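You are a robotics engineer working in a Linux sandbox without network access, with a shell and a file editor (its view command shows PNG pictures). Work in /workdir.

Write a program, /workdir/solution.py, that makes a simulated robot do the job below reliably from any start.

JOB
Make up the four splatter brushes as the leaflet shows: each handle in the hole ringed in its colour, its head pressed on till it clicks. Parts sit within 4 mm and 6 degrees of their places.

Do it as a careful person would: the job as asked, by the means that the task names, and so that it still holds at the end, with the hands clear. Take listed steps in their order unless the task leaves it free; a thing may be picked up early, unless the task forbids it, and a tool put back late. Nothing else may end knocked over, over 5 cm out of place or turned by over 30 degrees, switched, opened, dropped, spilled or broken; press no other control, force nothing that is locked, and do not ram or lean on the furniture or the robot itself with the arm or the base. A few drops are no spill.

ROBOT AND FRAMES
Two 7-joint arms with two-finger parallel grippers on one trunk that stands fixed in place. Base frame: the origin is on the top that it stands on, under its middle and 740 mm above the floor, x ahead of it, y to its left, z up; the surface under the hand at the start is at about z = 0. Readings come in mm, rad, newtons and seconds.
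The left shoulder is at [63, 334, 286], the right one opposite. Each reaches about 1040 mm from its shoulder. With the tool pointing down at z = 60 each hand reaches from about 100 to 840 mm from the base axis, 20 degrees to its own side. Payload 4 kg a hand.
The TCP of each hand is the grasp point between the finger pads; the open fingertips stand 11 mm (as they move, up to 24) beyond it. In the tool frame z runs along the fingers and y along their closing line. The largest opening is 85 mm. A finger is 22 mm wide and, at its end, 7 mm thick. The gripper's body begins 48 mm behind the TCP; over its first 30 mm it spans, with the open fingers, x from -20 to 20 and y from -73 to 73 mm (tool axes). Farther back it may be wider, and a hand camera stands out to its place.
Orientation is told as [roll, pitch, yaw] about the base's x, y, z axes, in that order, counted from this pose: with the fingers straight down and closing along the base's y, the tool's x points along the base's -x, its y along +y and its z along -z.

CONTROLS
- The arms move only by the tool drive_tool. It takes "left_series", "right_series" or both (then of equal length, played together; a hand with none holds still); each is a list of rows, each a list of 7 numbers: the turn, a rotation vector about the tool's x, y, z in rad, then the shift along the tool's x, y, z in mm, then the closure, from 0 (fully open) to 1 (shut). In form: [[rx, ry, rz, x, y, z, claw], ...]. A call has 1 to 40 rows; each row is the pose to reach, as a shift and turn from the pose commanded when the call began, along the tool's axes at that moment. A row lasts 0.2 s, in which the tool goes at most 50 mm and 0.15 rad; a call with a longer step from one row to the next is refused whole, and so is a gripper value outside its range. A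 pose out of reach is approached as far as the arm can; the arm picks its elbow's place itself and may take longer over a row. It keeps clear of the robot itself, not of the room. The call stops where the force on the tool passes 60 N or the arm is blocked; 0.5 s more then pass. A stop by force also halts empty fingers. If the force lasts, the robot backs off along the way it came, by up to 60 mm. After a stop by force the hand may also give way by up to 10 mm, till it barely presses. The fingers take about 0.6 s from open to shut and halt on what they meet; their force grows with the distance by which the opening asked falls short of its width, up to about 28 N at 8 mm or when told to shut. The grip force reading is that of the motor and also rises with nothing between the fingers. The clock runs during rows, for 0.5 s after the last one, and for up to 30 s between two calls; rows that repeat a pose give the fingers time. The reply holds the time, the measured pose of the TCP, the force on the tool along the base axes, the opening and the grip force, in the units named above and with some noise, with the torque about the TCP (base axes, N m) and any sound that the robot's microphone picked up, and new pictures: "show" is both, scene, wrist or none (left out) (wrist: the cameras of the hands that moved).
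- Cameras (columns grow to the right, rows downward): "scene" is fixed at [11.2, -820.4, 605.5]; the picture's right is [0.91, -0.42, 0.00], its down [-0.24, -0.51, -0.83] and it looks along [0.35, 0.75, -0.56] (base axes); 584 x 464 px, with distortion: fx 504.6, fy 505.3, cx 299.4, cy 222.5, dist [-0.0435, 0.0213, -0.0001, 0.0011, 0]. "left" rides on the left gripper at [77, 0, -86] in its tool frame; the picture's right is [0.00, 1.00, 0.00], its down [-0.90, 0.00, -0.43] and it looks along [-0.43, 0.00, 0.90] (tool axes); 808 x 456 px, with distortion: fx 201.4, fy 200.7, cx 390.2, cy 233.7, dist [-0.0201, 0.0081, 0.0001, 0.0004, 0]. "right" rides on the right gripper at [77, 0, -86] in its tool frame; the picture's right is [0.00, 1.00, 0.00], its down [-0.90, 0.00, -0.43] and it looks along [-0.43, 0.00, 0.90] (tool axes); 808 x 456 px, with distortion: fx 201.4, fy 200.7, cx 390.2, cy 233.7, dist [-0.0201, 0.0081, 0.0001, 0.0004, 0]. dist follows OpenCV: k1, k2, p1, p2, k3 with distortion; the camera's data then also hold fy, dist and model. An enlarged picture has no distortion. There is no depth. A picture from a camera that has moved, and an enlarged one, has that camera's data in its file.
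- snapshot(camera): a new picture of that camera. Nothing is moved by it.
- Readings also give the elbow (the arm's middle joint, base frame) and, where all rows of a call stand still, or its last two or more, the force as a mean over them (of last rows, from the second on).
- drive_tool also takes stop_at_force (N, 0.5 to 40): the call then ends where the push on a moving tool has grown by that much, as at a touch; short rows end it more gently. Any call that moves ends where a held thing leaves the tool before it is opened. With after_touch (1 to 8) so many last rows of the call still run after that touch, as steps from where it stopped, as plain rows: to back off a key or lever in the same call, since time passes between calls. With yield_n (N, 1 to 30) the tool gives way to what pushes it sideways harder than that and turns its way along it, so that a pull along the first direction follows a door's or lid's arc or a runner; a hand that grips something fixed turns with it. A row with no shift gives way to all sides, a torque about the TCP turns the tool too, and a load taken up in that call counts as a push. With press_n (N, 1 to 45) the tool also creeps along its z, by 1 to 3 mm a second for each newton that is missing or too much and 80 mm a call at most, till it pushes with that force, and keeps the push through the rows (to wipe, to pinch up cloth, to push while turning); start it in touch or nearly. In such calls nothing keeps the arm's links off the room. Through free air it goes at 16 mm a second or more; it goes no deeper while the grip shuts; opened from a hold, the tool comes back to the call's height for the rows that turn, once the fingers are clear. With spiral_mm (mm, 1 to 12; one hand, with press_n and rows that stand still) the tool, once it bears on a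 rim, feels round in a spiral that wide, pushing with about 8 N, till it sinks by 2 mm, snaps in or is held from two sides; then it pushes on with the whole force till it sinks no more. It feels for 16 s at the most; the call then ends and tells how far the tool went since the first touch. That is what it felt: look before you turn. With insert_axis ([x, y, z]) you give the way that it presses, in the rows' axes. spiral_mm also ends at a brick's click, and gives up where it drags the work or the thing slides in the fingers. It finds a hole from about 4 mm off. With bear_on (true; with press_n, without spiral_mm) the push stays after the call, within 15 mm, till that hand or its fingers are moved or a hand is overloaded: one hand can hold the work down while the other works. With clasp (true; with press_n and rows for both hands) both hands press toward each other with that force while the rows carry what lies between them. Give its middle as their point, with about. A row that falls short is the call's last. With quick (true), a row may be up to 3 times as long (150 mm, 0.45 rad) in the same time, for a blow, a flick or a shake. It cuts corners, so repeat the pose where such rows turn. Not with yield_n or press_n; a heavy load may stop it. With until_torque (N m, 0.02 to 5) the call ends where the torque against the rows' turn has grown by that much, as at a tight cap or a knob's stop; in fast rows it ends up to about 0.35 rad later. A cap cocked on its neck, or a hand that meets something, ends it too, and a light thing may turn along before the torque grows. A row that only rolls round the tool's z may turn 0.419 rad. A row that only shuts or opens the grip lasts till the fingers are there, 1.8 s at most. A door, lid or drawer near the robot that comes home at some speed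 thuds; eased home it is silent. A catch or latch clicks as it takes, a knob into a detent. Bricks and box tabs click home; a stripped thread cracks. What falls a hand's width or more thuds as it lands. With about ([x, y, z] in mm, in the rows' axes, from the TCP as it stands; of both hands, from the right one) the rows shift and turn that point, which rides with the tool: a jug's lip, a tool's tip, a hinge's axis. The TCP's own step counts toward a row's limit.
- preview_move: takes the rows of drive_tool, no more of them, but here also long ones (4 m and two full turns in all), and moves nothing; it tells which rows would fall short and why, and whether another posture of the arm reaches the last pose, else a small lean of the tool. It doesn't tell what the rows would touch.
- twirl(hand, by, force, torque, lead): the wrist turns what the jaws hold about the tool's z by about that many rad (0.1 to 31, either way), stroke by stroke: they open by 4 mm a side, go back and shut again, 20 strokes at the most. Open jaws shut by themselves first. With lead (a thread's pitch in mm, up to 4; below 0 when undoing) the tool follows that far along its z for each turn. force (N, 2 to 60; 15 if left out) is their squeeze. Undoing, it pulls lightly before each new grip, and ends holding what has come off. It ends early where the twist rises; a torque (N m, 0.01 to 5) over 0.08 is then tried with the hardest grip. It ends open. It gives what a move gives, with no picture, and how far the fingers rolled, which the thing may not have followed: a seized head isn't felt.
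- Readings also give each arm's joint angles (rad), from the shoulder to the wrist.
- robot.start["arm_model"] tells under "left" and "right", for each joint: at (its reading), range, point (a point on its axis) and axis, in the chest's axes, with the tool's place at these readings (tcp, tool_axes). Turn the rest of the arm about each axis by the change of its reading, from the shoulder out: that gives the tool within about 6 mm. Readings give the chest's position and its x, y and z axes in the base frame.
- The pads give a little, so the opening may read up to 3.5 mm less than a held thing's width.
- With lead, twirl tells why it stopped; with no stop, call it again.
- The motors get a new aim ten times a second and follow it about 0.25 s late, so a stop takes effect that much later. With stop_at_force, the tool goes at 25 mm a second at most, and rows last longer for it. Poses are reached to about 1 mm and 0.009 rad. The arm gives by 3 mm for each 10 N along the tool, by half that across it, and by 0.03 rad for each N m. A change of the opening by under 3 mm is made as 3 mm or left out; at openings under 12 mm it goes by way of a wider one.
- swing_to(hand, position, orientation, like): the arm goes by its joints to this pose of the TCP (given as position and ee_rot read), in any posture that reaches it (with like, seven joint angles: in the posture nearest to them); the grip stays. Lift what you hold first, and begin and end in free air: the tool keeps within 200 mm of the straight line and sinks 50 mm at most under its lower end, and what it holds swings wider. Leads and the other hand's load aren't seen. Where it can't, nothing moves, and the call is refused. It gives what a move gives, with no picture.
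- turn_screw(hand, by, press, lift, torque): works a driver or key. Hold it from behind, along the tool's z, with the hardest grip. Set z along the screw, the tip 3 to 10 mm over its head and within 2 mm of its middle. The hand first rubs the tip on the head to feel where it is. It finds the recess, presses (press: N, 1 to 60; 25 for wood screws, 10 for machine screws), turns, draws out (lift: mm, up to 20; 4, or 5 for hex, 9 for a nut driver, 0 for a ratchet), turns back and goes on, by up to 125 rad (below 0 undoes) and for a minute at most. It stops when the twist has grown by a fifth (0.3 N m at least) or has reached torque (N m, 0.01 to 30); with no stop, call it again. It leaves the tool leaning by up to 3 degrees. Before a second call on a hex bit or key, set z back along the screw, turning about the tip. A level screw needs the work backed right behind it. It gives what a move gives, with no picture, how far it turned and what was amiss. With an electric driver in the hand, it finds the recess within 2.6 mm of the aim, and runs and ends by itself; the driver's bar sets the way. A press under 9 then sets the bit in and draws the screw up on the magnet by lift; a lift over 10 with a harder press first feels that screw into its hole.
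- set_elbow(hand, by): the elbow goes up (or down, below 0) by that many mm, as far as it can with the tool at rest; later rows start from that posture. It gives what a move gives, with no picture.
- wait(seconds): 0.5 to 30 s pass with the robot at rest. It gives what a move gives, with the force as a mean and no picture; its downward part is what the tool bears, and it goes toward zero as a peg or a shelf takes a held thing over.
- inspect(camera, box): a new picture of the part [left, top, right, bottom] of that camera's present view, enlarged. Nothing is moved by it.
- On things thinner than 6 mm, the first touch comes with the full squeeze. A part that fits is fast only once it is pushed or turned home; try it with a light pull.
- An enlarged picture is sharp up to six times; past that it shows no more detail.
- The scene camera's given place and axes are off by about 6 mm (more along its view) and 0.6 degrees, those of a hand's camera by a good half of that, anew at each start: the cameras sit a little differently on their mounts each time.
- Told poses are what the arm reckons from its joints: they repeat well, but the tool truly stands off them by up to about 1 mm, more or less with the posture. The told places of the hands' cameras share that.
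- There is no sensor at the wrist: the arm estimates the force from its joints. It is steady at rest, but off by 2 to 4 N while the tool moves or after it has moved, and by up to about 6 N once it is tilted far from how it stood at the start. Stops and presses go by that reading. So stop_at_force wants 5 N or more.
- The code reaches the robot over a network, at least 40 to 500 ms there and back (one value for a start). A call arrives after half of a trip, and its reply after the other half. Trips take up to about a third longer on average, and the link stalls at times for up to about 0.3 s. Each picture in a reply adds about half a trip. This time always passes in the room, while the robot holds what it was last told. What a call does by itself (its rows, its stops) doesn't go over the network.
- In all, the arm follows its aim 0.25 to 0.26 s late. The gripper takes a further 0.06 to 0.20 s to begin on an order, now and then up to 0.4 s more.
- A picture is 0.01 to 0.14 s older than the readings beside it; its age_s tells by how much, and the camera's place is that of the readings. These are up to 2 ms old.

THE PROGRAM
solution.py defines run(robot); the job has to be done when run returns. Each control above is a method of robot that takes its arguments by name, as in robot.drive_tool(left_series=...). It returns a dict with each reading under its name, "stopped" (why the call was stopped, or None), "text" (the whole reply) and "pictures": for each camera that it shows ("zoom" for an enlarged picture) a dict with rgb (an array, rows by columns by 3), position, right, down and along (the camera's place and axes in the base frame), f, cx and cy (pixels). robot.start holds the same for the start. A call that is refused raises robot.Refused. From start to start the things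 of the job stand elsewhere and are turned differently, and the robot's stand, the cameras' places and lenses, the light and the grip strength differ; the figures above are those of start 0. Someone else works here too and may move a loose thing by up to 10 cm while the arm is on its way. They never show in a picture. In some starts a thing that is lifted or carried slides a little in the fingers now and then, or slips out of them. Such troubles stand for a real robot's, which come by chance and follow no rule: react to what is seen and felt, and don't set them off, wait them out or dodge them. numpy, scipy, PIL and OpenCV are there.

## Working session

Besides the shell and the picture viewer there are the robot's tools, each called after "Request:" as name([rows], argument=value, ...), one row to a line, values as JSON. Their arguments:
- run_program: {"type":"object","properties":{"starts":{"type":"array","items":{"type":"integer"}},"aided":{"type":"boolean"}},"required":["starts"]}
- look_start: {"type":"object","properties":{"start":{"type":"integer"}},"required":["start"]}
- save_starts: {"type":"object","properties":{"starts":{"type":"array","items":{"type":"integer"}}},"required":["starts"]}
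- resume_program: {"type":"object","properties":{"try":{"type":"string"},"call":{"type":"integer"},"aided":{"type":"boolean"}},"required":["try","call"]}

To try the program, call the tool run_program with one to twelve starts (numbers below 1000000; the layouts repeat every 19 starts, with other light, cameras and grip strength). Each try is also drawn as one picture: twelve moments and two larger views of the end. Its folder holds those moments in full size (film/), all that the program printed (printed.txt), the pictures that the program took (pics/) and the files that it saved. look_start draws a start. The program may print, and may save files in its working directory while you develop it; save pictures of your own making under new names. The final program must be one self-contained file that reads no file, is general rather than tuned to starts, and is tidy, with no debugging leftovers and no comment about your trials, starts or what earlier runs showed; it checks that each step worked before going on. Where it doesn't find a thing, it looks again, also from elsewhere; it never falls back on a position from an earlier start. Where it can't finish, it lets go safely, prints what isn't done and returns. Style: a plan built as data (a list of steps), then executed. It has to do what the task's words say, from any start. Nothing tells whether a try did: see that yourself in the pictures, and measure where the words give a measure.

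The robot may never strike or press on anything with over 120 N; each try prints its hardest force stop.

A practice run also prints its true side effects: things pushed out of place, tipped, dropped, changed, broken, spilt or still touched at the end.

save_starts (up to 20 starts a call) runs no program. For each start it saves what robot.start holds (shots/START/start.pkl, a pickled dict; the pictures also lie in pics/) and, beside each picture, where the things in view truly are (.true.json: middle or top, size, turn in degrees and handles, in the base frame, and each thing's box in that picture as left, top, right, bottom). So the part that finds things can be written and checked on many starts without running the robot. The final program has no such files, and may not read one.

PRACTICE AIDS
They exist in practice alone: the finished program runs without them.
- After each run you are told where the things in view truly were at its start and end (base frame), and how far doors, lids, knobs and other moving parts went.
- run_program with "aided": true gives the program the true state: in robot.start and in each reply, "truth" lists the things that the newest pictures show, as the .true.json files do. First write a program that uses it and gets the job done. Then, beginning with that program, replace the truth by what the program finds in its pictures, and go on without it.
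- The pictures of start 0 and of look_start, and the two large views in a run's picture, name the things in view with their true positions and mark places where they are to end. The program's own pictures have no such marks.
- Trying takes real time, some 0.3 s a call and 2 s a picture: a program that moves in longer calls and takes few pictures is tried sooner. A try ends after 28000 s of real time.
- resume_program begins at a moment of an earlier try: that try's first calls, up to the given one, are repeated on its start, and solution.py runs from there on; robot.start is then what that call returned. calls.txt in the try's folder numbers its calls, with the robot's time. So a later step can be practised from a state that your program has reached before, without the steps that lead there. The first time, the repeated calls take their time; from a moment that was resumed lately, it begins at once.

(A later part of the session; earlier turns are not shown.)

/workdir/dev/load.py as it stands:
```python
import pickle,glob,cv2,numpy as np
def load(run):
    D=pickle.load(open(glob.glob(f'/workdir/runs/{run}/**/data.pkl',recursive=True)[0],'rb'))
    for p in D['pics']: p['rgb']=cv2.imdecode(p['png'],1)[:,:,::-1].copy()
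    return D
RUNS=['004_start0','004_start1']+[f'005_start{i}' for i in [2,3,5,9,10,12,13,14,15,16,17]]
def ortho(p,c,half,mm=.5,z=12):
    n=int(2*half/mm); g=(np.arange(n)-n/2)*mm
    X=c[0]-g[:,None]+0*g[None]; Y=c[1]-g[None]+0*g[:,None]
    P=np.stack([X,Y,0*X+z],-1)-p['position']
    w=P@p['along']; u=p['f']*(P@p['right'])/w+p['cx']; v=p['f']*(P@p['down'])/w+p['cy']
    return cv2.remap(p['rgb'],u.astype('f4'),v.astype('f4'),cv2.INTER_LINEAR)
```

```bash
cd /workdir && cat src/e_arm.py src/f_cell.py
```

```text
# ---------------------------------------------------------------- the arms

CAMERA = Pose(np.array([77.0, 0.0, -86.0]), turn([0, -0.4445, 0]) @ turn(np.pi / 2 * UP))
PAD_HALF, PAD_TIP, PAD_THICK = 11.0, 23.9, 6.7
FULL_OPENING = 85.0
# The arms keep to one family of postures: the elbow out in front and the wrist bent.
USUAL_RANGE = (np.array([-2.5, -0.3, -2.3, -np.pi, -np.pi, 0.13, -np.pi]), np.array([2.5, np.pi, 2.3] + 4 * [np.pi]))
SWING_ROOM = 12.0
JOINT_WEIGHTS = np.array([1.5, 1.5, 1, 1, 0.7, 0.8, 0.4])


def hand_balls(opening):
    """Balls (x, y, z, radius in the tool frame) that cover the hand behind its finger pads."""
    y = opening / 2
    side = [(8, y + 12, -18, 13), (-8, y + 12, -18, 13), (8, y + 28, -36, 13), (-8, y + 28, -36, 13),
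            (0, y / 4 + 51, -63, 16), (0, 22, -72, 25), (-40, 8, -93, 15), (-40, 8, -112, 15), (62, 25, -151, 25)]
    middle = [(0, 0, -105, 40), (0, 0, -145, 43), (0, 0, -190, 45), (0, 0, -235, 48), (0, 0, -280, 50),
              (83, 0, -98, 22), (58, 0, -112, 15)]
    return np.array(side + [(x, -y, z, r) for x, y, z, r in side] + middle, float)


def finger_blocks(opening):
    """What the fingers hide from the hand's own camera."""
    y = opening / 2
    parts = ((y + 3.3, 5, (11, 3.3, 19)), (y + 10, -5, (7.5, 4, 22)), (y + 24, -42, (20, 22, 29)))
    return [box((0, side * out, z), half, 0.7) for out, z, half in parts for side in (-1, 1)]


def finger_points(shut, opening):
    """Points on the fingers, on their way from an opening to the width at which they shut."""
    inner, outer = shut / 2, opening / 2 + PAD_THICK
    across, out = np.linspace(-PAD_HALF, PAD_HALF, 7), np.linspace(inner, outer, 5)
    side = [(x, y, PAD_TIP) for x in across for y in out]
    side += [(x, y, z) for x in (-PAD_HALF, PAD_HALF) for y in out[::2] for z in (20, 16, 11, 5, -3, -12)]
    side += [(x, outer + 6.5, z) for x in (-7.5, 0, 7.5) for z in (17, 10, 0)]
    return np.vstack([side, np.array(side) * [1, -1, 1]])


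class Chain:
    """Kinematics of one arm, for many postures at once."""

    def __init__(self, start, hand):
        model = start["arm_model"][hand]
        chest = Pose(np.array(start["chest position"]), np.array(start["chest axes"]).T)
        self.home, (self.low, self.high) = np.array(model["at"]), np.clip(np.array(model["range"]).T, *USUAL_RANGE)
        self.points, self.axes = chest.out(model["point"]), unit(np.array(model["axis"]) @ chest.R.T)
        self.tool = chest @ Pose(np.array(model["tcp"]), Rotation.from_matrix(model["tool_axes"]).inv().as_matrix())
        self.skews = np.array([np.cross(np.eye(3), axis) for axis in self.axes])

    def forward(self, postures):
        """Tool places and axes, and the points and axes of the joints."""
        change = np.atleast_2d(postures) - self.home
        R, t = np.tile(np.eye(3), (len(change), 1, 1)), np.zeros((len(change), 3))
        points, axes = np.empty((2, len(change), 7, 3))
        for j, skew in enumerate(self.skews):
            points[:, j], axes[:, j] = R @ self.points[j] + t, R @ self.axes[j]
            angle = change[:, j, None, None]
            R = R @ (np.eye(3) + np.sin(angle) * skew + (1 - np.cos(angle)) * (skew @ skew))
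            t = points[:, j] - R @ self.points[j]
        return R @ self.tool.p + t, R @ self.tool.R, points, axes

    def solve(self, goal, seeds, rounds=40):
        """Postures near the seeds that give the goal, and which of them do."""
        postures = np.array(seeds, float)
        for _ in range(rounds):
            p, R, points, axes = self.forward(postures)
            error = np.hstack([(goal.p - p) / 300, turn_between(R, goal.R)])
            if np.abs(error).max() < 1e-4:
                break
            effect = np.concatenate([cross(axes, p[:, None] - points) / 300, axes], 2)
            damped = effect.transpose(0, 2, 1) @ effect + 0.002 * np.eye(6)
            step = (effect @ np.linalg.solve(damped, error[..., None]))[..., 0]
            step /= np.maximum(1, 2 * np.abs(step).max(1, keepdims=True))
            postures = np.clip(postures + step, self.low + 0.12, self.high - 0.12)
        return postures, np.abs(error).max(1) < 1e-3

    def room(self, postures, blocks, balls):
        """How far each posture keeps the arm, and the balls that ride on the tool, from everything."""
        p, R, points, _ = self.forward(postures)
        shoulder, elbow, wrist = points[:, 1, None], points[:, 3, None], points[:, 5, None]
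        upper = shoulder + (elbow - shoulder) * np.array([0.4, 0.6, 0.8, 1.0])[:, None]
        lower = elbow + (wrist - elbow) * np.array([0.2, 0.4, 0.6, 0.8, 1.0])[:, None]
        hand = p[:, None] + balls[:, :3] @ R.transpose(0, 2, 1)
        column = rod(self.points[0] * [1, 1, 0], self.points[0] + 120 * UP, 54)
        outside = clearance(blocks + [column], np.concatenate([upper, lower, hand], 1), np.r_[[62] * 9, balls[:, 3]])
        inside = np.linalg.norm(hand[:, :, None] - upper[:, None], axis=-1) - balls[:, 3, None] - 60
        return np.minimum(outside, inside.min((1, 2)))


class Arm:
    """One arm with its hand and camera.

    load names the part in the hand, held is its pose there and hold the grip it was taken with.
    """

    def __init__(self, robot, hand):
        self.robot, self.hand = robot, hand
        self.side = 1 if hand == "left" else -1
        self.chain = Chain(robot.start, hand)
        self.lens = robot.start["pictures"][hand]
        self.reply = robot.start
        self.aim = self.pose
        self.mount, self.mat = CAMERA, None
        self.opening = FULL_OPENING
        self.load = self.held = self.hold = None
        self.deliveries, self.clicked = 0, False
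        self.parked = []
        self.rng = np.random.default_rng(0)

    def read(self, name):
        return np.array(self.reply[f"{self.hand}_{name}"], float)

    @property
    def pose(self):
        return Pose(self.read("position"), Rotation.from_euler("xyz", self.read("ee_rot")).as_matrix() @ TOOL_DOWN)

    @property
    def posture(self):
        return self.read("joint angles")

    @property
    def width(self):
        return float(self.read("grip_width"))

    def blocks(self):
        """This arm as an obstacle to the other."""
        points, tool = self.chain.forward(self.posture)[2][0], self.pose
        joints = [points[0] * [1, 1, 0], points[1], points[3], points[5], tool.along(-100)]
        return [rod(a, b, 62) for a, b in zip(joints, joints[1:])] + [box((25, 0, -80), (70, 65, 95), 15).at(tool)]

    def balls(self):
        fingers = [(0, side * (self.width / 2 + 5), z, 12.5) for side in (-1, 1) for z in (0, 14)]
        load = SHAPES[self.load].balls(self.held) if self.load else ()
        return np.vstack([hand_balls(self.width), *fingers, *load])

    def drive(self, rows, **options):
        rows = [[*map(float, row), float(1 - self.opening / FULL_OPENING)] for row in rows]
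        self.reply = self.robot.drive_tool(**{f"{self.hand}_series": rows}, **options)
        self.clicked |= bool(re.search("heard:.*(snap|click)", self.reply["text"]))
        return self.reply["stopped"]

    def slide(self, goal, step=15.0, **options):
        """Go straight from the pose last commanded to a new one; tells why the arm stopped short, if it did."""
        start = self.aim
        move = np.r_[start.R.T @ turn_between(start.R, goal.R), start.into(goal.p)]
        count = int(np.clip(np.ceil(max(np.linalg.norm(move[3:]) / step, np.linalg.norm(move[:3]) / 0.1)), 1, 40))
        stopped = self.drive(move * np.arange(1, count + 1)[:, None] / count, **options)
        if stopped:
            move *= np.clip(start.into(self.pose.p) @ move[3:] / (move[3:] @ move[3:] + 1e-6), 0, 1)
        self.aim = start @ Pose(move[3:], turn(move[:3]))
        return stopped

    def at(self, goal):
        return np.linalg.norm(goal.p - self.pose.p) < 1.2 and np.linalg.norm(turn_between(self.pose.R, goal.R)) < 0.015

    def glide(self, goal):
        """Go straight to a pose through what should be free air."""
        for _ in range(2):
            stopped = self.slide(goal, step=8.0, stop_at_force=12)
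            if stopped:
                raise Trouble(f"the {self.hand} hand was stopped: {stopped}")
            if self.at(goal):
                return
            self.aim = self.pose
        if np.linalg.norm(goal.p - self.pose.p) > 3:
            raise OutOfReach(f"the {self.hand} hand fell short")

    def grip(self, opening):
        self.opening = float(np.clip(opening, 0, FULL_OPENING))
        self.drive(np.zeros((3, 6)))

    def reach(self, poses, blocks, balls, start=None, margin=6.0, spare=0.15):
        """The cheapest posture at the first pose from which the arm can follow the rest, and its cost."""
        chain, start = self.chain, self.posture if start is None else start
        if max(np.linalg.norm(pose.along(-309) - chain.points[1]) for pose in poses) > 725:
            return None, np.inf
        seeds = [start, start + self.rng.normal(0, 0.6, (20, 7)), self.rng.uniform(chain.low, chain.high, (70, 7))]
        first, good = chain.solve(poses[0], np.vstack(seeds))
        first = now = first[good]
        cost = 0.5 * (np.abs(first - start) * JOINT_WEIGHTS).sum(1)
        for pose, least in zip(poses, [max(margin, SWING_ROOM)] + [margin] * len(poses)):
            if not len(first):
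                break
            now, good = chain.solve(pose, now, 12)
            slack, room = np.minimum(now - chain.low, chain.high - now), chain.room(now, blocks, balls)
            elbow = chain.forward(now)[2][:, 3, 2]
            cost = cost + (8 * np.maximum(0.45 - slack, 0).sum(1) + np.maximum(600 - elbow, 0) / 70
                           + 5 * np.maximum(0.45 - now[:, 3], 0) + np.maximum(25 - room, 0) / 12) / len(poses)
            good &= (room > least) & (slack.min(1) > spare)
            first, now, cost = first[good], now[good], cost[good]
        return (first[cost.argmin()], cost.min()) if len(first) else (None, np.inf)

    def route(self, goal, blocks, balls):
        """Postures to pass through so that the swing to a posture stays in free air."""
        chain, ends = self.chain, np.array([self.posture, goal])
        tight, tools = chain.room(ends, blocks, balls) - 3, chain.forward(ends)[0]

        def free(a, b):
            path = np.linspace(a, b, int(np.abs(b - a).max() / 0.05) + 2)
            gone = np.linalg.norm(chain.forward(path)[0][:, None] - tools, axis=2)
            return (chain.room(path, blocks, balls) > np.minimum((tight + 0.2 * gone).min(1), 25)).all()

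        if free(*ends):
            return [goal]
        share = np.clip(self.rng.uniform(-0.3, 1.3, (600, 1)), 0, 1)
        scatter = self.rng.uniform(0, 0.6, (600, 1)) * self.rng.normal(0, 1, (600, 7))
        stops = ends[0] + share * (goal - ends[0]) + scatter
        places = tools[0] + share * (tools[1] - tools[0]) + self.rng.uniform((-100, -80, -30), (150, 80, 280), (600, 3))
        stops, _ = chain.solve(Pose(places, chain.forward(stops)[1]), stops, 6)
        stops = np.clip(stops, chain.low + 0.15, chain.high - 0.15)
        p, R, _, _ = chain.forward(stops)
        over_table = (p[:, 0] > 130) & (p[:, 2] < 500) & (R[:, 2, 2] < 0.1)
        stops = np.vstack([ends, stops[over_table & (chain.room(stops, blocks, balls) > 30)][:250]])
        costs = 0.3 + np.linalg.norm((stops[:, None] - stops) * JOINT_WEIGHTS, axis=2) ** 1.5
        tried = {}
        for _ in range(400):
            before = dijkstra(costs, indices=1, return_predecessors=True)[1]
            way = [0]
            while way[-1] > 1 or len(way) == 1:
                way.append(before[way[-1]])
            if way[-1] < 0:
                break
            for a, b in zip(way, way[1:]):
                tried[a, b] = tried.get((a, b)) or free(stops[a], stops[b])
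                if not tried[a, b]:
                    costs[a, b] = costs[b, a] = np.inf
                    break
            else:
                for k in range(len(way) - 2, 0, -1):
                    if free(stops[way[k - 1]], stops[way[k + 1]]):
                        del way[k]
                return list(stops[way[1:]])
        raise Trouble("no free way for the arm")

    def swing(self, goal):
        """Go to a posture by the joints, in pieces that keep close to the way that was checked."""
        start = self.posture
        p, R, _, _ = self.chain.forward(np.linspace(start, goal, 9))
        widest, bow = np.abs(goal - start).max(), np.linalg.norm(p - np.linspace(p[0], p[-1], 9), axis=1).max()
        if widest < 2.6 and bow < 45:
            angles = Rotation.from_matrix(R[-1] @ TOOL_DOWN).as_euler("xyz")
            try:
                self.reply = self.robot.swing_to(hand=self.hand, position=p[-1].tolist(),
                                                 orientation=angles.tolist(), like=goal.tolist())
            except self.robot.Refused as refusal:
                if widest < 0.5:
                    raise Trouble(f"the swing was refused: {refusal}") from refusal
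            else:
                self.aim = self.pose
                if self.reply["stopped"]:
                    raise Trouble(f"the swing was stopped: {self.reply['stopped']}")
                return
        self.swing((start + goal) / 2)
        self.swing(goal)

    def zoom(self, frame):
        picture = self.robot.inspect(camera=self.hand, box=[int(edge) for edge in frame])["pictures"]["zoom"]
        tool = self.pose
        return View(picture, tool @ self.mount, tool, [block.at(tool) for block in finger_blocks(self.width)])

    def look(self, point, span):
        """An enlarged picture that shows at least span mm about a point."""
        size = np.array(self.lens["rgb"].shape[1::-1])
        seen = (self.pose @ self.mount).into(point)
        half = size / size[1] * np.clip(self.lens["f"] * span / seen[2], size[1] / 6, size[1] - 2) / 2
        middle = np.clip(self.lens["f"] * seen[:2] / seen[2] + [self.lens["cx"], self.lens["cy"]], half, size - half)
        return self.zoom([*(middle - half), *(middle + half)])


# ---------------------------------------------------------------- the workplace

TABLE = box((400, 0, -50), (3000, 3000, 50))
TRUNK = (rod((0, 0, 0), (0, 0, 75), 62), box((-110, 0, 400), (75, 110, 400)))
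UNSEEN = box((500, 0, 0), (380, 700, 280))
CLOSE_UP = 85.0
PARKING = ((260, 640, 420), (360, 560, 420), (140, 700, 440))


def down_at(point, yaw=0.0, roll=0.0):
    return Pose(np.array(point, float), turn([roll, 0, 0]) @ turn(yaw * UP) @ TOOL_DOWN)


@dataclass(frozen=True)
class Way:
    """Poses for the tool to pass through in straight lines; for work on a part: above it, near, there, away."""
    poses: tuple
    cost: float = 0.0
    opening: float = FULL_OPENING

    @property
    def there(self):
        return self.poses[2]


def choose(arm, ways, blocks, margin, limit=np.inf, later=lambda way: 0.0):
    """The cheapest way under a limit that the arm can follow: its cost, the way and the posture to begin it in.

    later tells what a way will cost in the moves that come after it.
    """
    best = (limit, None, None)
    for way in sorted(ways, key=lambda way: way.cost):
        if way.cost + 0.6 < best[0]:
            posture, strain = arm.reach(way.poses, blocks, hand_balls(way.opening), margin=margin)
            cost = way.cost + 0.3 * strain
            if cost < best[0]:
                best = min(best, (cost + later(way), way, posture), key=lambda choice: choice[0])
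    return best


class Cell:
    """The two arms, what is known of the things, and safe ways to move among them.

    places: the poses of the things, without the part in the hand; bare: the mat as last seen;
    fitted: handles seen in their holes and heads pressed home; misses: failed tries to grip each part;
    mishaps: what is worth another try, a fit that has too little to go on included.
    """

    def __init__(self, robot):
        self.arms = {hand: Arm(robot, hand) for hand in ("left", "right")}
        self.working = self.arms["left"]
        self.places, self.bare = {}, None
        self.fitted, self.misses = set(), Counter()
        self.troubles, self.upset, self.surveyed = 0, False, False
        self.mishaps = (Trouble, robot.Refused, ValueError)

    def other(self, arm):
        return self.arms["left" if arm.hand == "right" else "right"]

    def use(self, arm):
        """Give an arm the table to itself."""
        self.park(self.other(arm))
        self.working = arm
        return arm

    def handy(self, arm, point):
        """Give the table to this arm, unless the other is much nearer to a point or alone can look at it."""
        def distance(either):
            return np.linalg.norm(point - either.chain.points[1]) - 150 * (either is arm)

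        near, far = sorted(self.arms.values(), key=distance)
        return self.use(near if self.lookout(near, point) is not None else far)

    def in_stand(self):
        """The parts that stand in the stand or on a handle there."""
        return [name for name, pose in self.places.items() if name not in FIXTURES and is_upright(pose)
                and (np.abs(self.places["stand"].into(pose.p)[:2]) < (117, 31)).all()]

    def place_stand(self, stand):
        """Note a new place of the stand, and of what stands in it."""
        stand = Pose(stand.p * [1, 1, 0], stand.R)
        for name in self.in_stand():
            self.places[name] = stand @ self.places["stand"].inverse() @ self.places[name]
        self.places["stand"] = stand

    def things(self, without=()):
        blocks = [block for name, pose in self.places.items() if name not in without
                  for block in SHAPES[name].blocks(pose)]
        beyond = WALL.at(self.places["leaflet"]) if "leaflet" in self.places else UNSEEN
        return [TABLE, *TRUNK, *blocks, beyond]

    def obstacles(self, arm):
        return self.things() + self.other(arm).blocks()

    def travel(self, arm, posture):
        for stop in arm.route(posture, self.obstacles(arm), arm.balls()):
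            arm.swing(stop)

    def go(self, arm, ways, margin=6.0, **options):
        """Swing to the beginning of the best of some ways, and return that way."""
        _, way, posture = choose(arm, ways, self.obstacles(arm), margin, **options)
        if way is None:
            raise OutOfReach(f"the {arm.hand} hand cannot get there")
        self.travel(arm, posture)
        return way

    def park(self, arm):
        spots = [np.array(spot) * [1, arm.side, 1] for spot in PARKING]
        if min(np.linalg.norm(arm.pose.p - spot) for spot in spots) > 20:
            self.go(arm, [Way((down_at(spot, arm.side * 1.0),), 5.0 * rank) for rank, spot in enumerate(spots)])
        arm.parked = arm.blocks()

    def lookout(self, arm, point, height=CLOSE_UP):
        """A posture with the hand above a point and room to roll the wrist all round, if the arm has one."""
        balls = arm.balls()
        outer = balls[(balls[:, :2] != 0).any(1) | (balls[:, 2] > 0)]
        swept = [np.column_stack([outer[:, :3] @ turn(roll * UP), outer[:, 3]]) for roll in np.arange(0.52, 6.2, 0.52)]
        blocks = self.things() + self.other(arm).parked
        away = unit((point - arm.chain.points[1]) * [1, 1, 0])
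        leans = [np.zeros(3), 0.3 * away, -0.3 * away, 0.3 * heading(np.pi), 0.55 * away, -0.55 * away]
        choices = itertools.product(leans, (0, 50, 110))
        for lean, more in sorted(choices, key=lambda choice: 200 * np.linalg.norm(choice[0]) + choice[1]):
            R = turn(cross(UP, lean)) @ down_at(point, np.arctan2(-arm.pose.R[1, 0], -arm.pose.R[0, 0])).R
            pose = Pose(point - (height + more) * R[:, 2], R)
            posture, _ = arm.reach([pose], blocks, np.vstack([balls, *swept]), margin=15.0, spare=0.25)
            if posture is not None:
                return posture
        return None

    def views(self, arm, point, span, rolls=(-2.1, 0.0, 2.1), height=CLOSE_UP):
        """Close pictures of a point from several sides, got by rolling the wrist above it."""
        posture, views = self.lookout(arm, point, height), []
        if posture is None:
            raise OutOfReach(f"the {arm.hand} hand cannot look there")
        for roll in sorted(rolls, reverse=bool(arm.posture[6] > 0)):
            self.travel(arm, np.r_[posture[:6], roll])
            views.append(arm.look(point, span))
        return views
```

```bash
cd /workdir && cat src/c_fit.py; ls dev; ls runs | tail -20; cat dev/ov.py; cat dev/trace.py
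```

```text
# ---------------------------------------------------------------- pictures and outline fitting

class View:
    """An undistorted picture with the pose of its camera (x right, y down, z along)."""

    def __init__(self, picture, camera, tool, screens):
        self.rgb = np.asarray(picture["rgb"], np.float32)
        self.f, self.centre = picture["f"], np.array([picture["cx"], picture["cy"]])
        self.camera, self.tool, self.screens = camera, tool, screens
        self._layers = None

    def project(self, points):
        c = self.camera.into(points)
        return self.f * c[..., :2] / np.maximum(c[..., 2:], 1.0) + self.centre

    def holds(self, pixels, margin=2):
        size = np.array(self.rgb.shape[1::-1])
        return ((pixels > margin) & (pixels < size - 1 - margin)).all(-1)

    def shows(self, points):
        hidden = [screen.hides(self.camera.p, points) for screen in self.screens]
        return self.holds(self.project(points), 5) & ~np.any(hidden, axis=0)

    def behind(self, blocks):
        """This view, minding that these blocks are in the way as well."""
        view = copy.copy(self)
        view.screens = self.screens + blocks
        return view

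    def sample(self, image, pixels):
        return cv2.remap(image, pixels.astype(np.float32), None, cv2.INTER_LINEAR, borderMode=cv2.BORDER_REPLICATE)

    @property
    def layers(self):
        """Log brightness, two colour ratios and the amount of fine texture."""
        if self._layers is None:
            r, g, b = np.moveaxis(np.log(self.rgb + 20), -1, 0)
            light = (r + g + b) / 3
            fine = cv2.GaussianBlur(light, (0, 0), 0.7) - cv2.GaussianBlur(light, (0, 0), 1.8)
            grain = np.log(cv2.GaussianBlur(np.abs(fine), (0, 0), 1.5) + 0.008)
            self._layers = np.dstack([light, 2.5 * (r - g), 1.5 * (b - g), 0.25 * grain])
        return self._layers


def edge_peaks(view, pixels, normals, reach, blur, smear, channels, keep=6):
    """Offsets (px) and clearness (0..1) of the best edges across each outline point."""
    steps = np.arange(-reach, reach + 1.0)
    tangents = normals[:, ::-1] * [1, -1]
    line = pixels[:, None] + normals[:, None] * steps[:, None]
    strip = np.mean([view.sample(view.layers, line + k * tangents[:, None])
                     for k in np.linspace(-smear, smear, 5)], axis=0)[..., :channels]
    slope = blur * np.linalg.norm(ndimage.gaussian_filter1d(strip, blur, axis=1, order=1, mode="nearest"), axis=2)
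    clutter = ndimage.median_filter(slope, (1, int(6 * blur) * 2 + 1), mode="reflect")
    clear = slope ** 2 / (slope ** 2 + (0.012 + 2 * clutter) ** 2)
    before, middle, after = slope[:, :-2], slope[:, 1:-1], slope[:, 2:]
    clear = clear[:, 1:-1] * ((middle > before) & (middle >= after))
    offset = steps[1:-1] + 0.5 * (after - before) / np.maximum(2 * middle - before - after, 1e-9)
    best = np.argsort(-clear, axis=1)[:, :keep]
    return np.clip(np.take_along_axis(offset, best, 1), -reach, reach), np.take_along_axis(clear, best, 1)


def edge_evidence(shape, pose, pivot, views, reach, spacing):
    """For each outline point: how it moves with the pose, and the edges near it (all in mm)."""
    rows = []
    for view in views:
        local, tangents = shape.outline(pose.into(view.camera.p), spacing)
        points = pose.out(local)
        pixels = view.project(points)
        way = view.project(points + 0.1 * tangents @ pose.R.T) - pixels
        scale = view.f / max(view.camera.into(pivot)[2], 20.0)
        good = view.shows(points) & (np.linalg.norm(way, axis=1) > 0.03 * scale)
        hair = local[:, 2] > shape.hair_from + 0.1
        hard, soft = (good & ~hair, 1.2, 3, 1.0), (good & hair, max(0.45 * scale, 1.3), 4, 0.7)
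        for pick, blur, channels, weight in (hard, soft):
            if not pick.any():
                continue
            normals = unit(way[pick])[:, ::-1] * [1, -1]
            push = np.column_stack([((view.project(points[pick] + 0.1 * e) - pixels[pick]) * normals).sum(1)
                                    for e in np.eye(3)]) / (0.1 * scale)
            offset, clear = edge_peaks(view, pixels[pick], normals, int(reach * scale + 3 * blur) + 3,
                                       blur, 0.6 * scale, channels)
            rows.append((np.hstack([push, np.cross(points[pick] - pivot, push)]), offset / scale, clear,
                         np.full(pick.sum(), weight), np.full(pick.sum(), 0.5 * blur / scale)))
    return [np.concatenate(column) for column in zip(*rows)] if rows else None


def best_step(evidence, basis, offset, reach, rng):
    """Random search, in units of the prior's spread, for the step that lays the outline on most edges."""
    motion, edges, clear, weight, width = evidence
    motion = (motion @ basis).astype(np.float32)
    grid = np.arange(-reach, reach, 0.08)
    count = np.arange(len(motion))
    mean = np.zeros(basis.shape[1])
    cover = np.linalg.inv(motion.T @ motion / len(motion) / (0.45 * reach) ** 2 + np.eye(len(mean)))
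    for blur in np.geomspace(0.2 * reach, 0.05 * reach, 6):
        spread = np.hypot(width, blur)[:, None, None]
        table = (clear[..., None] * np.exp(-0.5 * ((grid - edges[..., None]) / spread) ** 2)).max(1)
        table[:, [0, -1]] = np.minimum(table[:, [0, -1]], table.mean())
        steps = np.vstack([mean, rng.multivariate_normal(mean, cover, 300)])
        cell = np.clip((steps.astype(np.float32) @ motion.T + reach) / 0.08 + 0.5, 0, len(grid) - 1).astype(int)
        gain = table[count, cell] @ weight / weight.sum() - 0.003 * ((steps + offset) ** 2).sum(1)
        elite = steps[np.argsort(-gain)[:20]]
        mean, cover = elite.mean(0), 0.75 * np.cov(elite.T).reshape(cover.shape) + 0.15 * cover
    return mean


def polish_step(evidence, basis, offset):
    """Weighted least squares on the nearest edges; returns the step and the share of the outline found."""
    motion, edges, clear, weight, width = evidence
    motion = motion @ basis
    step = np.zeros(basis.shape[1])
    for blur in (0.25, 0.2, 0.15, 0.12, 0.1, 0.1):
        spread = np.hypot(width, blur)
        near = clear * np.exp(-0.5 * ((edges - (motion @ step)[:, None]) / spread[:, None]) ** 2)
        target = np.take_along_axis(edges, near.argmax(1)[:, None], 1)[:, 0]
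        trust = 0.1 * weight * near.max(1) / spread ** 2
        step = np.linalg.solve(motion.T @ (motion * trust[:, None]) + np.eye(len(step)),
                               motion.T @ (trust * target) - offset)
    return step, float(near.max(1) @ weight / weight.sum())


def fit_outline(shape, pose, views, basis, pivot, reaches=(4.0, 2.0), spacing=1.2):
    """Move a pose within basis (columns: likely shifts and turns about pivot) till its outline fits."""
    rng = np.random.default_rng(0)
    anchor = pose.into(pivot)
    offset, score = np.zeros(basis.shape[1]), 0.0
    for reach in (*reaches, 0, 0):
        pivot = pose.out(anchor)
        evidence = edge_evidence(shape, pose, pivot, views, reach or 0.8, spacing * (1.6 if reach else 1))
        if evidence is None or len(evidence[0]) < 12:
            return pose, 0.0
        if reach:
            step = best_step(evidence, basis, offset, reach, rng)
        else:
            step, score = polish_step(evidence, basis, offset)
        offset = offset + step
        move = basis @ step
        spin = turn(move[3:])
        pose = Pose(pivot + move[:3] + spin @ (pose.p - pivot), spin @ pose.R)
    return pose, score


def best_of(fits):
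    return max(fits, key=lambda fit: fit[1])


def freedoms(shifts=(), turns=()):
    zero = np.zeros(3)
    return np.column_stack([np.r_[s, zero] for s in shifts] + [np.r_[zero, t] for t in turns])


def fit_level(shape, pose, views, spread, reaches, rise=0.3, spacing=1.5):
    """Fit a thing that stands level: it may shift, turn about the vertical and be a little higher or lower."""
    basis = freedoms(np.diag([spread, spread, rise]), [spread / 100 * UP])
    return fit_outline(shape, pose, views, basis, pose.p, reaches, spacing)


def ring_sightings(view, stand):
    """Where one view has the middle of each ring that it shows well, in the camera's frame."""
    stand, _ = best_of(fit_level(FIXTURES["stand"], stand.shifted(shift), [view], 5.0, (10, 5), rise=3.0)
                       for shift in itertools.product(*2 * [(-16, -8, 0, 8, 16)], [0]))
    for x in RINGS.values():
        ring, middle = Fixture((), ((x, 0, RING_TOP, RING_RADIUS),)), np.array([x, 0, RING_TOP])
        if view.shows(stand.out(ring.outline(None, 3.0)[0])).mean() > 0.9:
            pose, score = fit_outline(ring, stand, [view], freedoms(2 * np.eye(3)[:2]), stand.out(middle), (2.5,))
            if score > 0.35:
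                yield view.tool, middle, view.camera.into(pose.out(middle))


def true_mount(views, mount, stand):
    """How the camera truly sits on the hand, from views of the stand's rings."""
    sightings = [sighting for view in views for sighting in ring_sightings(view, stand)]

    def unpack(v):
        return mount @ Pose(3 * v[:3], turn(0.006 * v[3:6])), stand @ level(*(v[6:] * [30, 30, 0.3, 0.3]))

    def misses(v):
        camera, place = unpack(v)
        rays = [((tool @ camera).into(place.out(middle)), seen) for tool, middle, seen in sightings]
        return np.r_[np.ravel([(ray - seen * ray[2] / seen[2])[:2] for ray, seen in rays]) / 0.3, v]

    if len(sightings) < 2 * len(views):
        raise Trouble("the stand's rings are not in view")
    best = least_squares(misses, np.zeros(10), loss="soft_l1", f_scale=3.0)
    if np.percentile(np.abs(best.fun[:-10]), 85) > 4:
        raise Trouble("the views of the stand do not agree")
    return unpack(best.x)
audit.py
base.py
build.sh
cal.pkl
cal0.pk
cal1.pk
cal1.py
cal1t.py
cal2.py
cal2t.py
calT.pkl
collect.py
common.py
dbg.py
exp.py
faults.py
faults2.py
faults3.py
faults4.py
final.sh
fit0.pkl
fit1.pkl
gaug.py
gcases.pkl
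gcases.py
heads0.pk
heads1.pk
kin.py
load.py
m1.py
mock.py
mont.py
moved.py
ov.py
ov2.py
q.py
res.py
sim.py
simall.sh
simr.py
sub.py
t1.py
t10.py
t11.py
t12.py
t13.py
t14.py
t15.py
t16.py
t17.py
t18.py
t19.py
t2.py
t20.py
t21.py
t22.py
t23.py
t24.py
t25.py
t26.py
t27.py
t28.py
t29.py
t3.py
t30.py
t31.py
t32.py
t33.py
t34.py
t35.py
t36.py
t37.py
t38.py
t39.py
t4.py
t40.py
t41.py
t42.py
t43.py
t44.py
t45.py
t46.py
t47.py
t48.py
t49.py
t5.py
t6.py
t7.py
t8.py
t9.py
takes.py
trace.py
worlds.pk
x1.py
x2.py
x3.py
053_start307
054_start307
055_start310
055_start311
056_start311
056_start312
056_start313
056_start314
057_start315
057_start316
057_start317
057_start318
057_start319
057_start320
057_start321
057_start322
057_start323
057_start324
057_start325
057_start326
exec(open("/workdir/dev/common.py").read())
def loadr(r):
    D=pickle.load(open(glob.glob(f'/workdir/runs/{r}*/data.pkl')[0],'rb'))
    class L(dict):
        def __missing__(s,k):
            p=dict(D['pics'][k]); p['rgb']=cv2.imdecode(p['png'],1)[:,:,::-1]
            s[k]=View(p,Pose(*p['camera']),Pose(*p['tool']),[b.at(Pose(*p['tool'])) for b in finger_blocks(p['w'])]); return s[k]
    D['V']=L(); return D
if __name__=='__main__':
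    D=loadr(sys.argv[1]); ims=[]
    for k in map(int,sys.argv[4:]):
        v=D['V'][k]; im=bgr(v)
        for n in D['notes']:
            if n['pic']==k and n['tag'] in('gauge','ring','spigot','pregrasp','examine','spot','upright','check'): draw(v,SHAPES[n['name']],Pose(*n['pose']),col=(0,255,0),im=im)
        cv2.putText(im,str(k),(3,18),0,.7,(0,255,255),2); ims.append(im)
    mont(ims,int(sys.argv[2]),int(sys.argv[3]),'/workdir/view/m.png')

import pickle, time, traceback
np.set_printoptions(precision=2, suppress=True, linewidth=200)
TRUE = {"brush stand": "stand", "handle board": "rack", "brush head board": "board", "brush leaflet": "leaflet"}
class Spy:
    def __init__(s, robot):
        s._r = robot; s.T = {}; s.start = robot.start; s.Refused = robot.Refused; s.n = 0; s.t = 0; s.pics = []; s.notes = []; s.see(robot.start)
    def see(s, r):
        for t in r.get("truth", []): s.T[TRUE.get(t["name"], t["name"].split()[0])] = t
    def __getattr__(s, name):
        f = getattr(s._r, name)
        def call(**k):
            try: r = f(**k)
            except s.Refused as e:
                h = k.get("hand"); print("REFUSED", name, e, {a: np.array(b) for a, b in k.items()}, "from", h and np.array(s.last[h + "_joint angles"]), h and s.last[h + "_position"]); raise
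            s.n += 1; s.t = r.get("t", s.t); s.see(r)
            if "t" in r and "left_position" in r: s.last = r
            if name == "swing_to":
                h = k["hand"]; dq = np.abs(np.array(r[h + "_joint angles"]) - k["like"]).max()
                if VERBOSE or dq > 0.3: print("   swing", s.n, h, np.array(k["position"]), np.array(k["like"]), "dq %.2f" % dq)
            if r.get("stopped") and "stop_at_force" not in k or r.get("stopped") and "as much as was asked" not in r["stopped"]: print("   STOPPED", s.n, name, r["stopped"])
            return r
        return call
def spy(robot):
    global SPY
    SPY = Spy(robot); return SPY
_zoom = Arm.zoom
def zoom(self, frame):
    v = _zoom(self, frame)
    SPY.pics.append(dict(n=SPY.n, hand=self.hand, png=cv2.imencode(".png", v.rgb.astype("u1")[:, :, ::-1])[1], f=v.f, cx=v.centre[0], cy=v.centre[1], w=self.width,
                         tool=(v.tool.p, v.tool.R), camera=(v.camera.p, v.camera.R), mat=self.mat, truth=dict(SPY.T)))
    return v
Arm.zoom = zoom
def note(tag, name, values, pose):
    SPY.notes.append(dict(tag=tag, name=name, values=values, pose=(pose.p, pose.R), pic=len(SPY.pics) - 1, n=SPY.n))
    if tag in QUIET: return
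    t = SPY.T.get(name); s = ""
    c = pose.p if name in FIXTURES else pose.along(SHAPES[name].length / 2)
    if t is not None:
        s = "err %s" % np.round(c - t["centre"], 1)[:2 if name in FIXTURES else 3] + " true tilt %s yaw %s" % (t["tilt"], t["yaw"])
    print("[%d p%d %.0fs] %s %s" % (SPY.n, len(SPY.pics) - 1, SPY.t, tag, name), np.round(np.array(values, float), 2), "at", np.round(c, 1),
          "tilt %.1f yaw %.1f" % (np.degrees(angle_between(pose.axis, UP)), np.degrees(yaw_of(pose))), s)
VERBOSE = False; QUIET = ("fixture", "sighted", "hover", "ring", "kind", "shine")
_slide = Arm.slide
def slide(self, goal, *a, **k):
    here = self.pose; r = _slide(self, goal, *a, **k)
    if VERBOSE or not r and np.linalg.norm(goal.p - self.pose.p) > 1.2: print("   slide", SPY.n, goal.p - here.p, "left", goal.p - self.pose.p, np.degrees(turn_between(self.pose.R, goal.R)), self.read("ft_force"))
    return r
Arm.slide = slide
_run = run
import sys, builtins
LOG = open("log.txt", "w"); BRIEF = []
def print(*a, **k):
    builtins.print(*a, file=LOG); LOG.flush()
    s = " ".join(map(str, a))
    if s.startswith(("Trouble", "Not done", "END", "Traceback", "REFUSED", "   STOPPED", "All four")): builtins.print("[%d] %s" % (SPY.n, s[-600:]))
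def run(robot):
    try:
        _run(robot)
    except Exception:
        print(traceback.format_exc())
    pickle.dump(dict(pics=SPY.pics, notes=SPY.notes), open("data.pkl", "wb"))
    print("END", SPY.n, "calls", len(SPY.pics), "pics", SPY.t, "s; cpu %.0f" % time.process_time())
```

```bash
cd /workdir && ls runs/057_start319 && grep -n "" runs/057_start319/log.txt | sed -n '50,140p' | cut -c1-220; cat dev/common.py dev/simr.py
```

```text
calls.txt
data.pkl
film
film.png
log.txt
pics
printed.txt
solution.py
50:[264 p75 795s] down flat [ 0.56 -1.    1.   -0.8 ] at [376.1 -61.5  28.3] tilt 0.1 yaw -45.0 err [0.1 0.5 0.3] true tilt 1 yaw -49.0
51:[281 p78 844s] upright flat 0.29 at [376.1 -61.   29.4] tilt 0.0 yaw -47.7 err [0.1 1.  1.4] true tilt 0 yaw -49.0
52:[284 p79 849s] pregrasp flat [ 0.36 -1.    0.    0.    0.24  0.04  0.04] at [376.3 -61.2  29.4] tilt 0.0 yaw -47.7 err [0.3 0.8 1.4] true tilt 0 yaw -49.0
53:[286 p79 854s] shut flat [ 4.8 -0.9 -1.5 -1.5] at [376.3 -61.2  29.4] tilt 0.0 yaw -47.7 err [0.3 0.8 1.4] true tilt 0 yaw -48.0
54:[290 p80 867s] gauge flat [ 0.41  0.11  0.27 -0.58  0.12] at [365.7  92.2 191.8] tilt 0.5 yaw -146.4 err [0.7 1.2 1.8] true tilt 0 yaw -147.0
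55:[290 p80 867s] spigot red [0.33 0.46 1.11 0.02] at [366.8  93.1  73.9] tilt 0.5 yaw -33.6 err [-0.2  1.1 -0.1] true tilt 0 yaw -131.0
56:[292 p81 869s] gauge flat [ 0.39 -0.01  0.02  0.01 -0.03] at [367.2  93.1 175.5] tilt 0.5 yaw -146.5 err [1.2 1.1 1.5] true tilt 0 yaw -147.0
57:[292 p81 869s] spigot red [ 0.26  0.4  -0.44  0.01] at [367.2  92.6  73.9] tilt 0.4 yaw -33.6 err [ 0.2  0.6 -0.1] true tilt 0 yaw -131.0
58:[293 p81 875s] mount flat [ 6.38  0.   -1.2   1.  ] at [367.8  93.2 149.7] tilt 0.5 yaw -146.5 err [0.8 1.2 1.7] true tilt 0 yaw -147.0
59:   slide 294 [-0.28 -0.74 -2.39] left [-0.08 -0.54 -2.39] [-0.05  0.57  0.36] [-0.2 -1.5  4.8]
60:   slide 295 [-0.08 -0.54 -4.79] left [ 0.02 -0.74 -4.69] [-0.27  0.7   0.36] [ 0.  -1.5  7.2]
61:   slide 296 [ 0.02 -0.74 -7.09] left [-0.98 -1.04 -6.19] [-0.19  0.27 -0.04] [ 0.  -1.3 10.6]
62:   slide 297 [-0.98 -1.04 -8.59] left [-0.88 -1.14 -7.99] [-0.25  0.36 -0.04] [-0.4 -1.  13.6]
63:   slide 298 [ -0.88  -1.14 -10.39] left [-0.58 -0.74 -6.69] [-0.09  0.33 -0.04] [ 0.3 -1.5  9.6]
64:[298 p81 883s] press flat [ 1.   5.   4.8  0.3 -0.3  8.6] at [368.   93.2 144.4] tilt 0.3 yaw -146.1 err [1.  0.2 1.4] true tilt 0 yaw -146.0
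65:[309 p84 914s] upright flat 0.27 at [366.9  92.5 144.7] tilt 1.7 yaw -149.9 err [0.9 0.5 1.7] true tilt 0 yaw -146.0
66:[316 p87 935s] spot stencil [0.36 0.29 0.19] at [ 380.9 -277.5   16.9] tilt 90.8 yaw 51.8 err [-0.1  0.5 -0.1] true tilt 91 yaw -38.0
67:[319 p88 948s] pregrasp stencil [ 0.32 -1.    0.   60.   -0.57  0.07 -0.32] at [ 380.4 -277.6   17. ] tilt 90.8 yaw 52.2 err [-0.6  0.4  0. ] true tilt 91 yaw -38.0
68:[321 p88 953s] shut stencil [17.2  0.  -3.2  0.5] at [ 380.4 -277.6   17. ] tilt 90.8 yaw 52.2 err [0.4 0.4 0. ] true tilt 90 yaw 58.0
69:[326 p89 970s] gauge stencil [ 0.38 -0.69  0.12  1.15  1.65] at [ 358.  -134.    74.3] tilt 1.7 yaw -135.1 err [ 0.   0.  -1.7] true tilt 2 yaw -48.0
70:[328 p89 977s] down stencil [-1.27 -1.9  -3.3   0.2 ] at [ 357.8 -134.9   24.4] tilt 0.2 yaw -134.9 err [-0.2  0.1 -1.6] true tilt 1 yaw -48.0
71:[340 p92 1007s] upright stencil 0.26 at [ 356.9 -135.8   25.9] tilt 0.0 yaw -135.0 err [-0.1  0.2 -0.1] true tilt 0 yaw -48.0
72:[343 p93 1016s] pregrasp stencil [ 0.38 -1.    0.    0.   -0.35  0.55  0.03] at [ 357.5 -136.    26. ] tilt 0.0 yaw -135.0 err [ 0.5  0.  -0. ] true tilt 0 yaw -48.0
73:[345 p93 1021s] shut stencil [18.5  0.1 -2.2 -0.8] at [ 357.5 -136.    26. ] tilt 0.0 yaw -135.0 err [ 0.5  0.  -0. ] true tilt 1 yaw -48.0
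74:[349 p94 1029s] gauge stencil [ 0.38 -0.06  0.31 -1.65  0.55] at [315.4  57.5 191. ] tilt 0.7 yaw -146.1 err [1.4 0.5 2. ] true tilt 1 yaw -100.0
75:[349 p94 1029s] spigot blue [0.27 0.47 0.74 0.01] at [316.5  58.8  73.4] tilt 0.5 yaw 123.2 err [ 0.5 -0.2 -0.6] true tilt 0 yaw 26.0
76:[351 p95 1031s] gauge stencil [ 0.42 -0.11 -0.    0.13 -0.14] at [315.8  58.3 172.2] tilt 0.5 yaw -146.1 err [0.8 0.3 1.2] true tilt 1 yaw -100.0
77:[351 p95 1031s] spigot blue [ 0.29  0.32 -0.11  0.02] at [316.8  58.8  73.5] tilt 0.5 yaw 123.2 err [ 0.8 -0.2 -0.5] true tilt 0 yaw 26.0
78:[352 p95 1037s] mount stencil [ 6.03 -0.2  -2.    0.6 ] at [316.   59.  146.9] tilt 0.3 yaw -146.1 err [1.  1.  0.9] true tilt 0 yaw -100.0
79:   slide 353 [ 0.38 -0.21 -2.4 ] left [ 0.18  0.29 -2.3 ] [-0.05 -0.13  0.01] [ 0.  -1.4  4.2]
80:   slide 354 [ 0.18  0.29 -4.7 ] left [-0.32 -0.21 -4.7 ] [-0.11 -0.03  0.01] [ 0.2 -2.   6.7]
81:   slide 355 [-0.32 -0.21 -7.1 ] left [-0.12 -1.01 -6.4 ] [-0.17  0.06  0.01] [-0.4 -1.8 12.1]
82:   slide 356 [-0.12 -1.01 -8.8 ] left [-0.02 -0.71 -4.5 ] [-0.06  0.    0.01] [ 0.1 -2.2  8.7]
83:[356 p95 1044s] press stencil [ 1.   4.  18.5  0.3 -0.2  8.1] at [316.4  59.5 141.8] tilt 0.2 yaw -146.1 err [0.4 0.5 0.8] true tilt 1 yaw -99.0
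84:[368 p98 1073s] upright stencil 0.26 at [315.4  59.4 142.6] tilt 0.4 yaw -146.1 err [-0.6  0.4  1.6] true tilt 0 yaw -99.0
85:[376 p101 1095s] spot fan [0.3  0.13] at [ 281.7 -296.8   11.1] tilt 110.0 yaw -129.4 err [ 1.7 -0.8  0.1] true tilt 110 yaw -128.0
86:   slide 384 [  0.86   0.19 -39.61] left [-1.44 -0.01 -0.11] [0.05 0.04 0.13] [-1.3 -1.7  0.8]
87:[386 p102 1127s] pregrasp fan [ 0.31  1.    4.6  60.    0.76 -0.02  1.76] at [ 279.9 -296.3   10.4] tilt 110.0 yaw -129.4 err [-0.1 -0.3 -0.6] true tilt 110 yaw -128.0
88:   slide 387 [ 29.81 -16.56 -29.23] left [ 0.31 -1.16 -0.33] [ 0.02  0.06 -0.43] [-1.8 -2.1  1.2]
89:[389 p102 1133s] shut fan [16.8 -2.1 -1.7  0.5] at [ 279.9 -296.3   10.4] tilt 110.0 yaw -129.4 err [-0.1  0.7 -0.6] true tilt 109 yaw -128.0
90:   swing 392 left [412.62 -56.49 113.99] [ 1.2   1.03 -0.23  1.42  1.1   1.52 -2.56] dq 1.40
91:   STOPPED 392 swing_to stopped (left hand): the held thing left the tool; the commanded pose is now the measured one
92:Trouble while trying to press the fan head onto the black handle: the swing was stopped: stopped (left hand): the held thing left the tool; the commanded pose is now the measured one
93:[406 p105 1187s] follow stand [0.32 0.35 0.71] at [290.6  42.   -0.1] tilt 0.0 yaw -145.8 err [-1.4  0. ] true tilt 0 yaw -146.0
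94:[414 p108 1211s] spot fan [0.4  0.27] at [ 519.8 -202.5    8.2] tilt 92.1 yaw -1.8 err [0.8 0.5 0.2] true tilt 92 yaw -2.0
95:[420 p111 1232s] spot fan [0.4  0.28] at [ 519.6 -202.7    7.5] tilt 91.9 yaw -1.2 err [ 0.6  0.3 -0.5] true tilt 92 yaw -2.0
96:[420 p111 1232s] spot round [-0.02] at [ 519.7 -186.6   30.2] tilt 0.0 yaw 90.0 err [197.7  77.4  15.2] true tilt 99 yaw -109.0
97:Trouble while trying to press the fan head onto the black handle: the fan head cannot be gripped where it is
98:[431 p114 1258s] follow stand [0.52 0.52 0.37] at [291.1  41.8  -0.1] tilt 0.0 yaw -145.8 err [-0.9 -0.2] true tilt 0 yaw -146.0
99:[438 p117 1282s] spot fan [0.27 0.16] at [ 519.7 -202.1    7.1] tilt 92.2 yaw -2.5 err [ 0.7  0.9 -0.9] true tilt 92 yaw -2.0
100:[438 p117 1282s] spot round [0.04] at [ 520.8 -197.4   64.4] tilt 98.7 yaw -86.8 err [198.8  66.6  49.4] true tilt 99 yaw -109.0
101:Trouble while trying to press the fan head onto the black handle: the fan head cannot be gripped where it is
102:[448 p119 1316s] follow stand [0.53 0.55 0.73] at [290.6  42.    0.3] tilt 0.0 yaw -145.8 err [-1.4 -0. ] true tilt 0 yaw -146.0
103:[455 p122 1339s] spot fan [0.41 0.27] at [ 519.5 -202.5    7.8] tilt 92.1 yaw -1.3 err [ 0.5  0.5 -0.2] true tilt 92 yaw -2.0
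104:[455 p122 1339s] spot round [0.09] at [ 545.5 -194.3   57.4] tilt 74.7 yaw 92.3 err [223.5  69.7  42.4] true tilt 99 yaw -109.0
105:Trouble while trying to press the fan head onto the black handle: the fan head cannot be gripped where it is
106:   slide 457 [ 0.  0. 25.] left [-0.9 -0.2 -0.8] [0. 0. 0.] [ 0.4  0.7 -0.2]
107:[468 p125 1382s] follow stand [0.42 0.42 1.08] at [291.8  41.4   0. ] tilt 0.0 yaw -145.7 err [-0.2 -0.6] true tilt 0 yaw -146.0
108:[475 p128 1406s] spot fan [0.32 0.18] at [ 519.3 -202.7    8.2] tilt 92.0 yaw -1.3 err [0.3 0.3 0.2] true tilt 92 yaw -2.0
109:[475 p128 1406s] spot round [0.01] at [ 519.4 -186.8   29. ] tilt 0.0 yaw 90.0 err [197.4  77.2  14. ] true tilt 99 yaw -109.0
110:Trouble while trying to press the fan head onto the black handle: the fan head cannot be gripped where it is
111:[487 p131 1447s] follow stand [0.49 0.5  0.61] at [290.9  42.    0.1] tilt 0.0 yaw -145.8 err [-1.1  0. ] true tilt 0 yaw -146.0
112:[494 p134 1472s] spot fan [0.31 0.19] at [ 519.8 -202.5    7.8] tilt 92.9 yaw -2.1 err [ 0.8  0.5 -0.2] true tilt 92 yaw -2.0
113:[494 p134 1472s] spot round [0.] at [ 521.6 -193.2   57. ] tilt 98.6 yaw -86.7 err [199.6  70.8  42. ] true tilt 99 yaw -109.0
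114:Trouble while trying to press the fan head onto the black handle: the fan head cannot be gripped where it is
115:Not done: press the fan head onto the black handle
116:Not done: press the round head onto the yellow handle
117:Not done: check the flat brush once more
118:Not done: check the stencil brush once more
119:Not done: check the fan brush once more
120:END 500 calls 135 pics 1492.1 s; cpu 154
import sys,glob,time; sys.path.insert(0,'/workdir/dev')
from load import *; from mont import mont
exec(''.join(open(f).read() for f in sorted(glob.glob('/workdir/src/*.py'))))
np.set_printoptions(precision=2,suppress=True,linewidth=170)
def rot_of(rpy): return Rotation.from_euler('xyz',rpy).as_matrix()@TOOL_DOWN
def told(p):
    tool=Pose(np.array(p['tcp']),rot_of(p['rpy']))
    return View(p,Pose(np.array(p['position']),Rotation.from_matrix(np.array([p['right'],p['down'],p['along']]).T).as_matrix()),tool)
def draw(view,shape,pose,col=(0,0,255),crop=None,im=None,usable=None):
    if im is None: im=view.rgb[:,:,::-1].astype('u1').copy()
    loc,_=shape.outline(pose.into(view.camera.p),1.0); P=pose.out(loc)
    P=P[view.shows(P)]
    for u in view.project(P): cv2.circle(im,(int(u[0]*16+.5),int(u[1]*16+.5)),14,col,-1,cv2.LINE_AA,4)
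    if crop:
        c=view.project(pose.along(shape.length/2)); im=cv2.getRectSubPix(im,(crop,crop),(float(int(c[0])),float(int(c[1]))))
    return im
def load2(run):
    D=load(run)
    for p in D['pics']: p['view']=View(p,Pose(*p['camera']),Pose(*p['tool']),[b.at(Pose(*p['tool'])) for b in finger_blocks(p.get('w',85))])
    return D
def bgr(v): return v.rgb[:,:,::-1].astype('u1').copy()
RUNS2=sorted([f.split('/')[-1] for f in glob.glob('/workdir/runs/01[456]_start*')],key=lambda r:int(r.split('start')[1]))
exec(open('/workdir/dev/dbg.py').read())
import gc
def loadc(r):
    gc.collect()
    D=load2(r); C={}
    for k in (0,1): C.update(pickle.load(open(f'/workdir/dev/cal{k}.pk','rb')))
    for p in D['pics']: p['view'].camera=p['view'].tool@Pose(*C[r,p['hand']][:2])
    D['mat']={h:Chart([p['view'] for p in D['pics'] if p['tag']=='survey' and p['hand']==h],np.arange(70,660,3.),np.arange(-620,560,3.)).mat for h in('left','right')}
    D['V']=lambda tag,hand=None:[p['view'] for p in D['pics'] if p['tag']==tag and hand in(None,p['hand'])]
    return D
import sys; ARGS=sys.argv[1:]; sys.argv=['x']; __name__='x'
exec(open('/workdir/dev/sim.py').read())
STARTS=[*range(20),29,38,48,*range(100,119)]
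def layout(seed):
    rng=np.random.default_rng(seed); U=rng.uniform
    while True:
        lx=U(440,560); sy=U(-150,100); w={}
        w['leaflet']=level(lx,sy+U(-130,100),0,U(-.09,.15)); w['stand']=level(lx-U(135,285),sy,0,U(0,6.3))
        for fx,parts,pose in (('rack',RINGS,level(lx-U(100,200),sy+U(210,345),0,np.radians(U(-122,-79)))),('board',HEADS,level(lx-U(135,210),sy-U(190,365),0,np.radians(U(-103,-64))))):
            src={n:Pose(*p) for n,p in W[rng.integers(19)].items()}
            T=pose@Pose(src[fx].p*[1,1,0],src[fx].R).inverse()
            if fx=='board': T=pose@level(0,0,0,np.pi*rng.integers(2))@Pose(src[fx].p*[1,1,0],src[fx].R).inverse()
            for n in (fx,*parts): w[n]=T@src[n]
        def pts(n):
            if n in FIXTURES:
                h=SHAPES[n].solids[0].half; return w[n].out([(a*h[0],b*h[1],5) for a in np.linspace(-1,1,9) for b in np.linspace(-1,1,9)])
            return SHAPES[n].balls(w[n])[:,:3]
        B=lambda *ns:[b for n in ns for b in SHAPES[n].blocks(w[n])]
        if w['stand'].p[0]<195 or w['rack'].p[1]>400 or w['board'].p[1]<-385 or w['rack'].p[0]<265 or w['board'].p[0]<255: continue
        if min(clearance(B('stand'),pts('rack')),clearance(B('stand'),pts('board')),clearance(B('leaflet'),np.vstack([pts(n) for n in('stand','rack','board')])))<8: continue
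        if min(clearance(B('stand'),pts(n)) for n in HEADS)<20 or max(w['leaflet'].into(w[n].along(25))[0] for n in HEADS)>-40 or min(w[n].p[1] for n in HEADS)<-480: continue
        return w
for seed in range(int(ARGS[0]),int(ARGS[1])):
    t0=time.time(); OUT.clear(); WORLD.clear(); w=layout(seed); WORLD.update(w); m=M(STARTS[seed%len(STARTS)]); m.i=seed; STATE['edge']=-600
    run(m); s=' '.join(OUT).replace('L45/0.4','').replace('R0/0.0','')
    builtins.print('%3d'%seed,'TROUBLE' if '\n' in s else 'ok',len(OUT),'sw%d %.0fs'%(m.swings,time.time()-t0),*(['%s(%.0f,%.0f,%.0f)'%(n[:2],*w[n].p[:2],np.degrees(yaw_of(w[n]))) for n in FIXTURES]+[s] if '\n' in s or len(OUT)>16 else []),flush=True)
```

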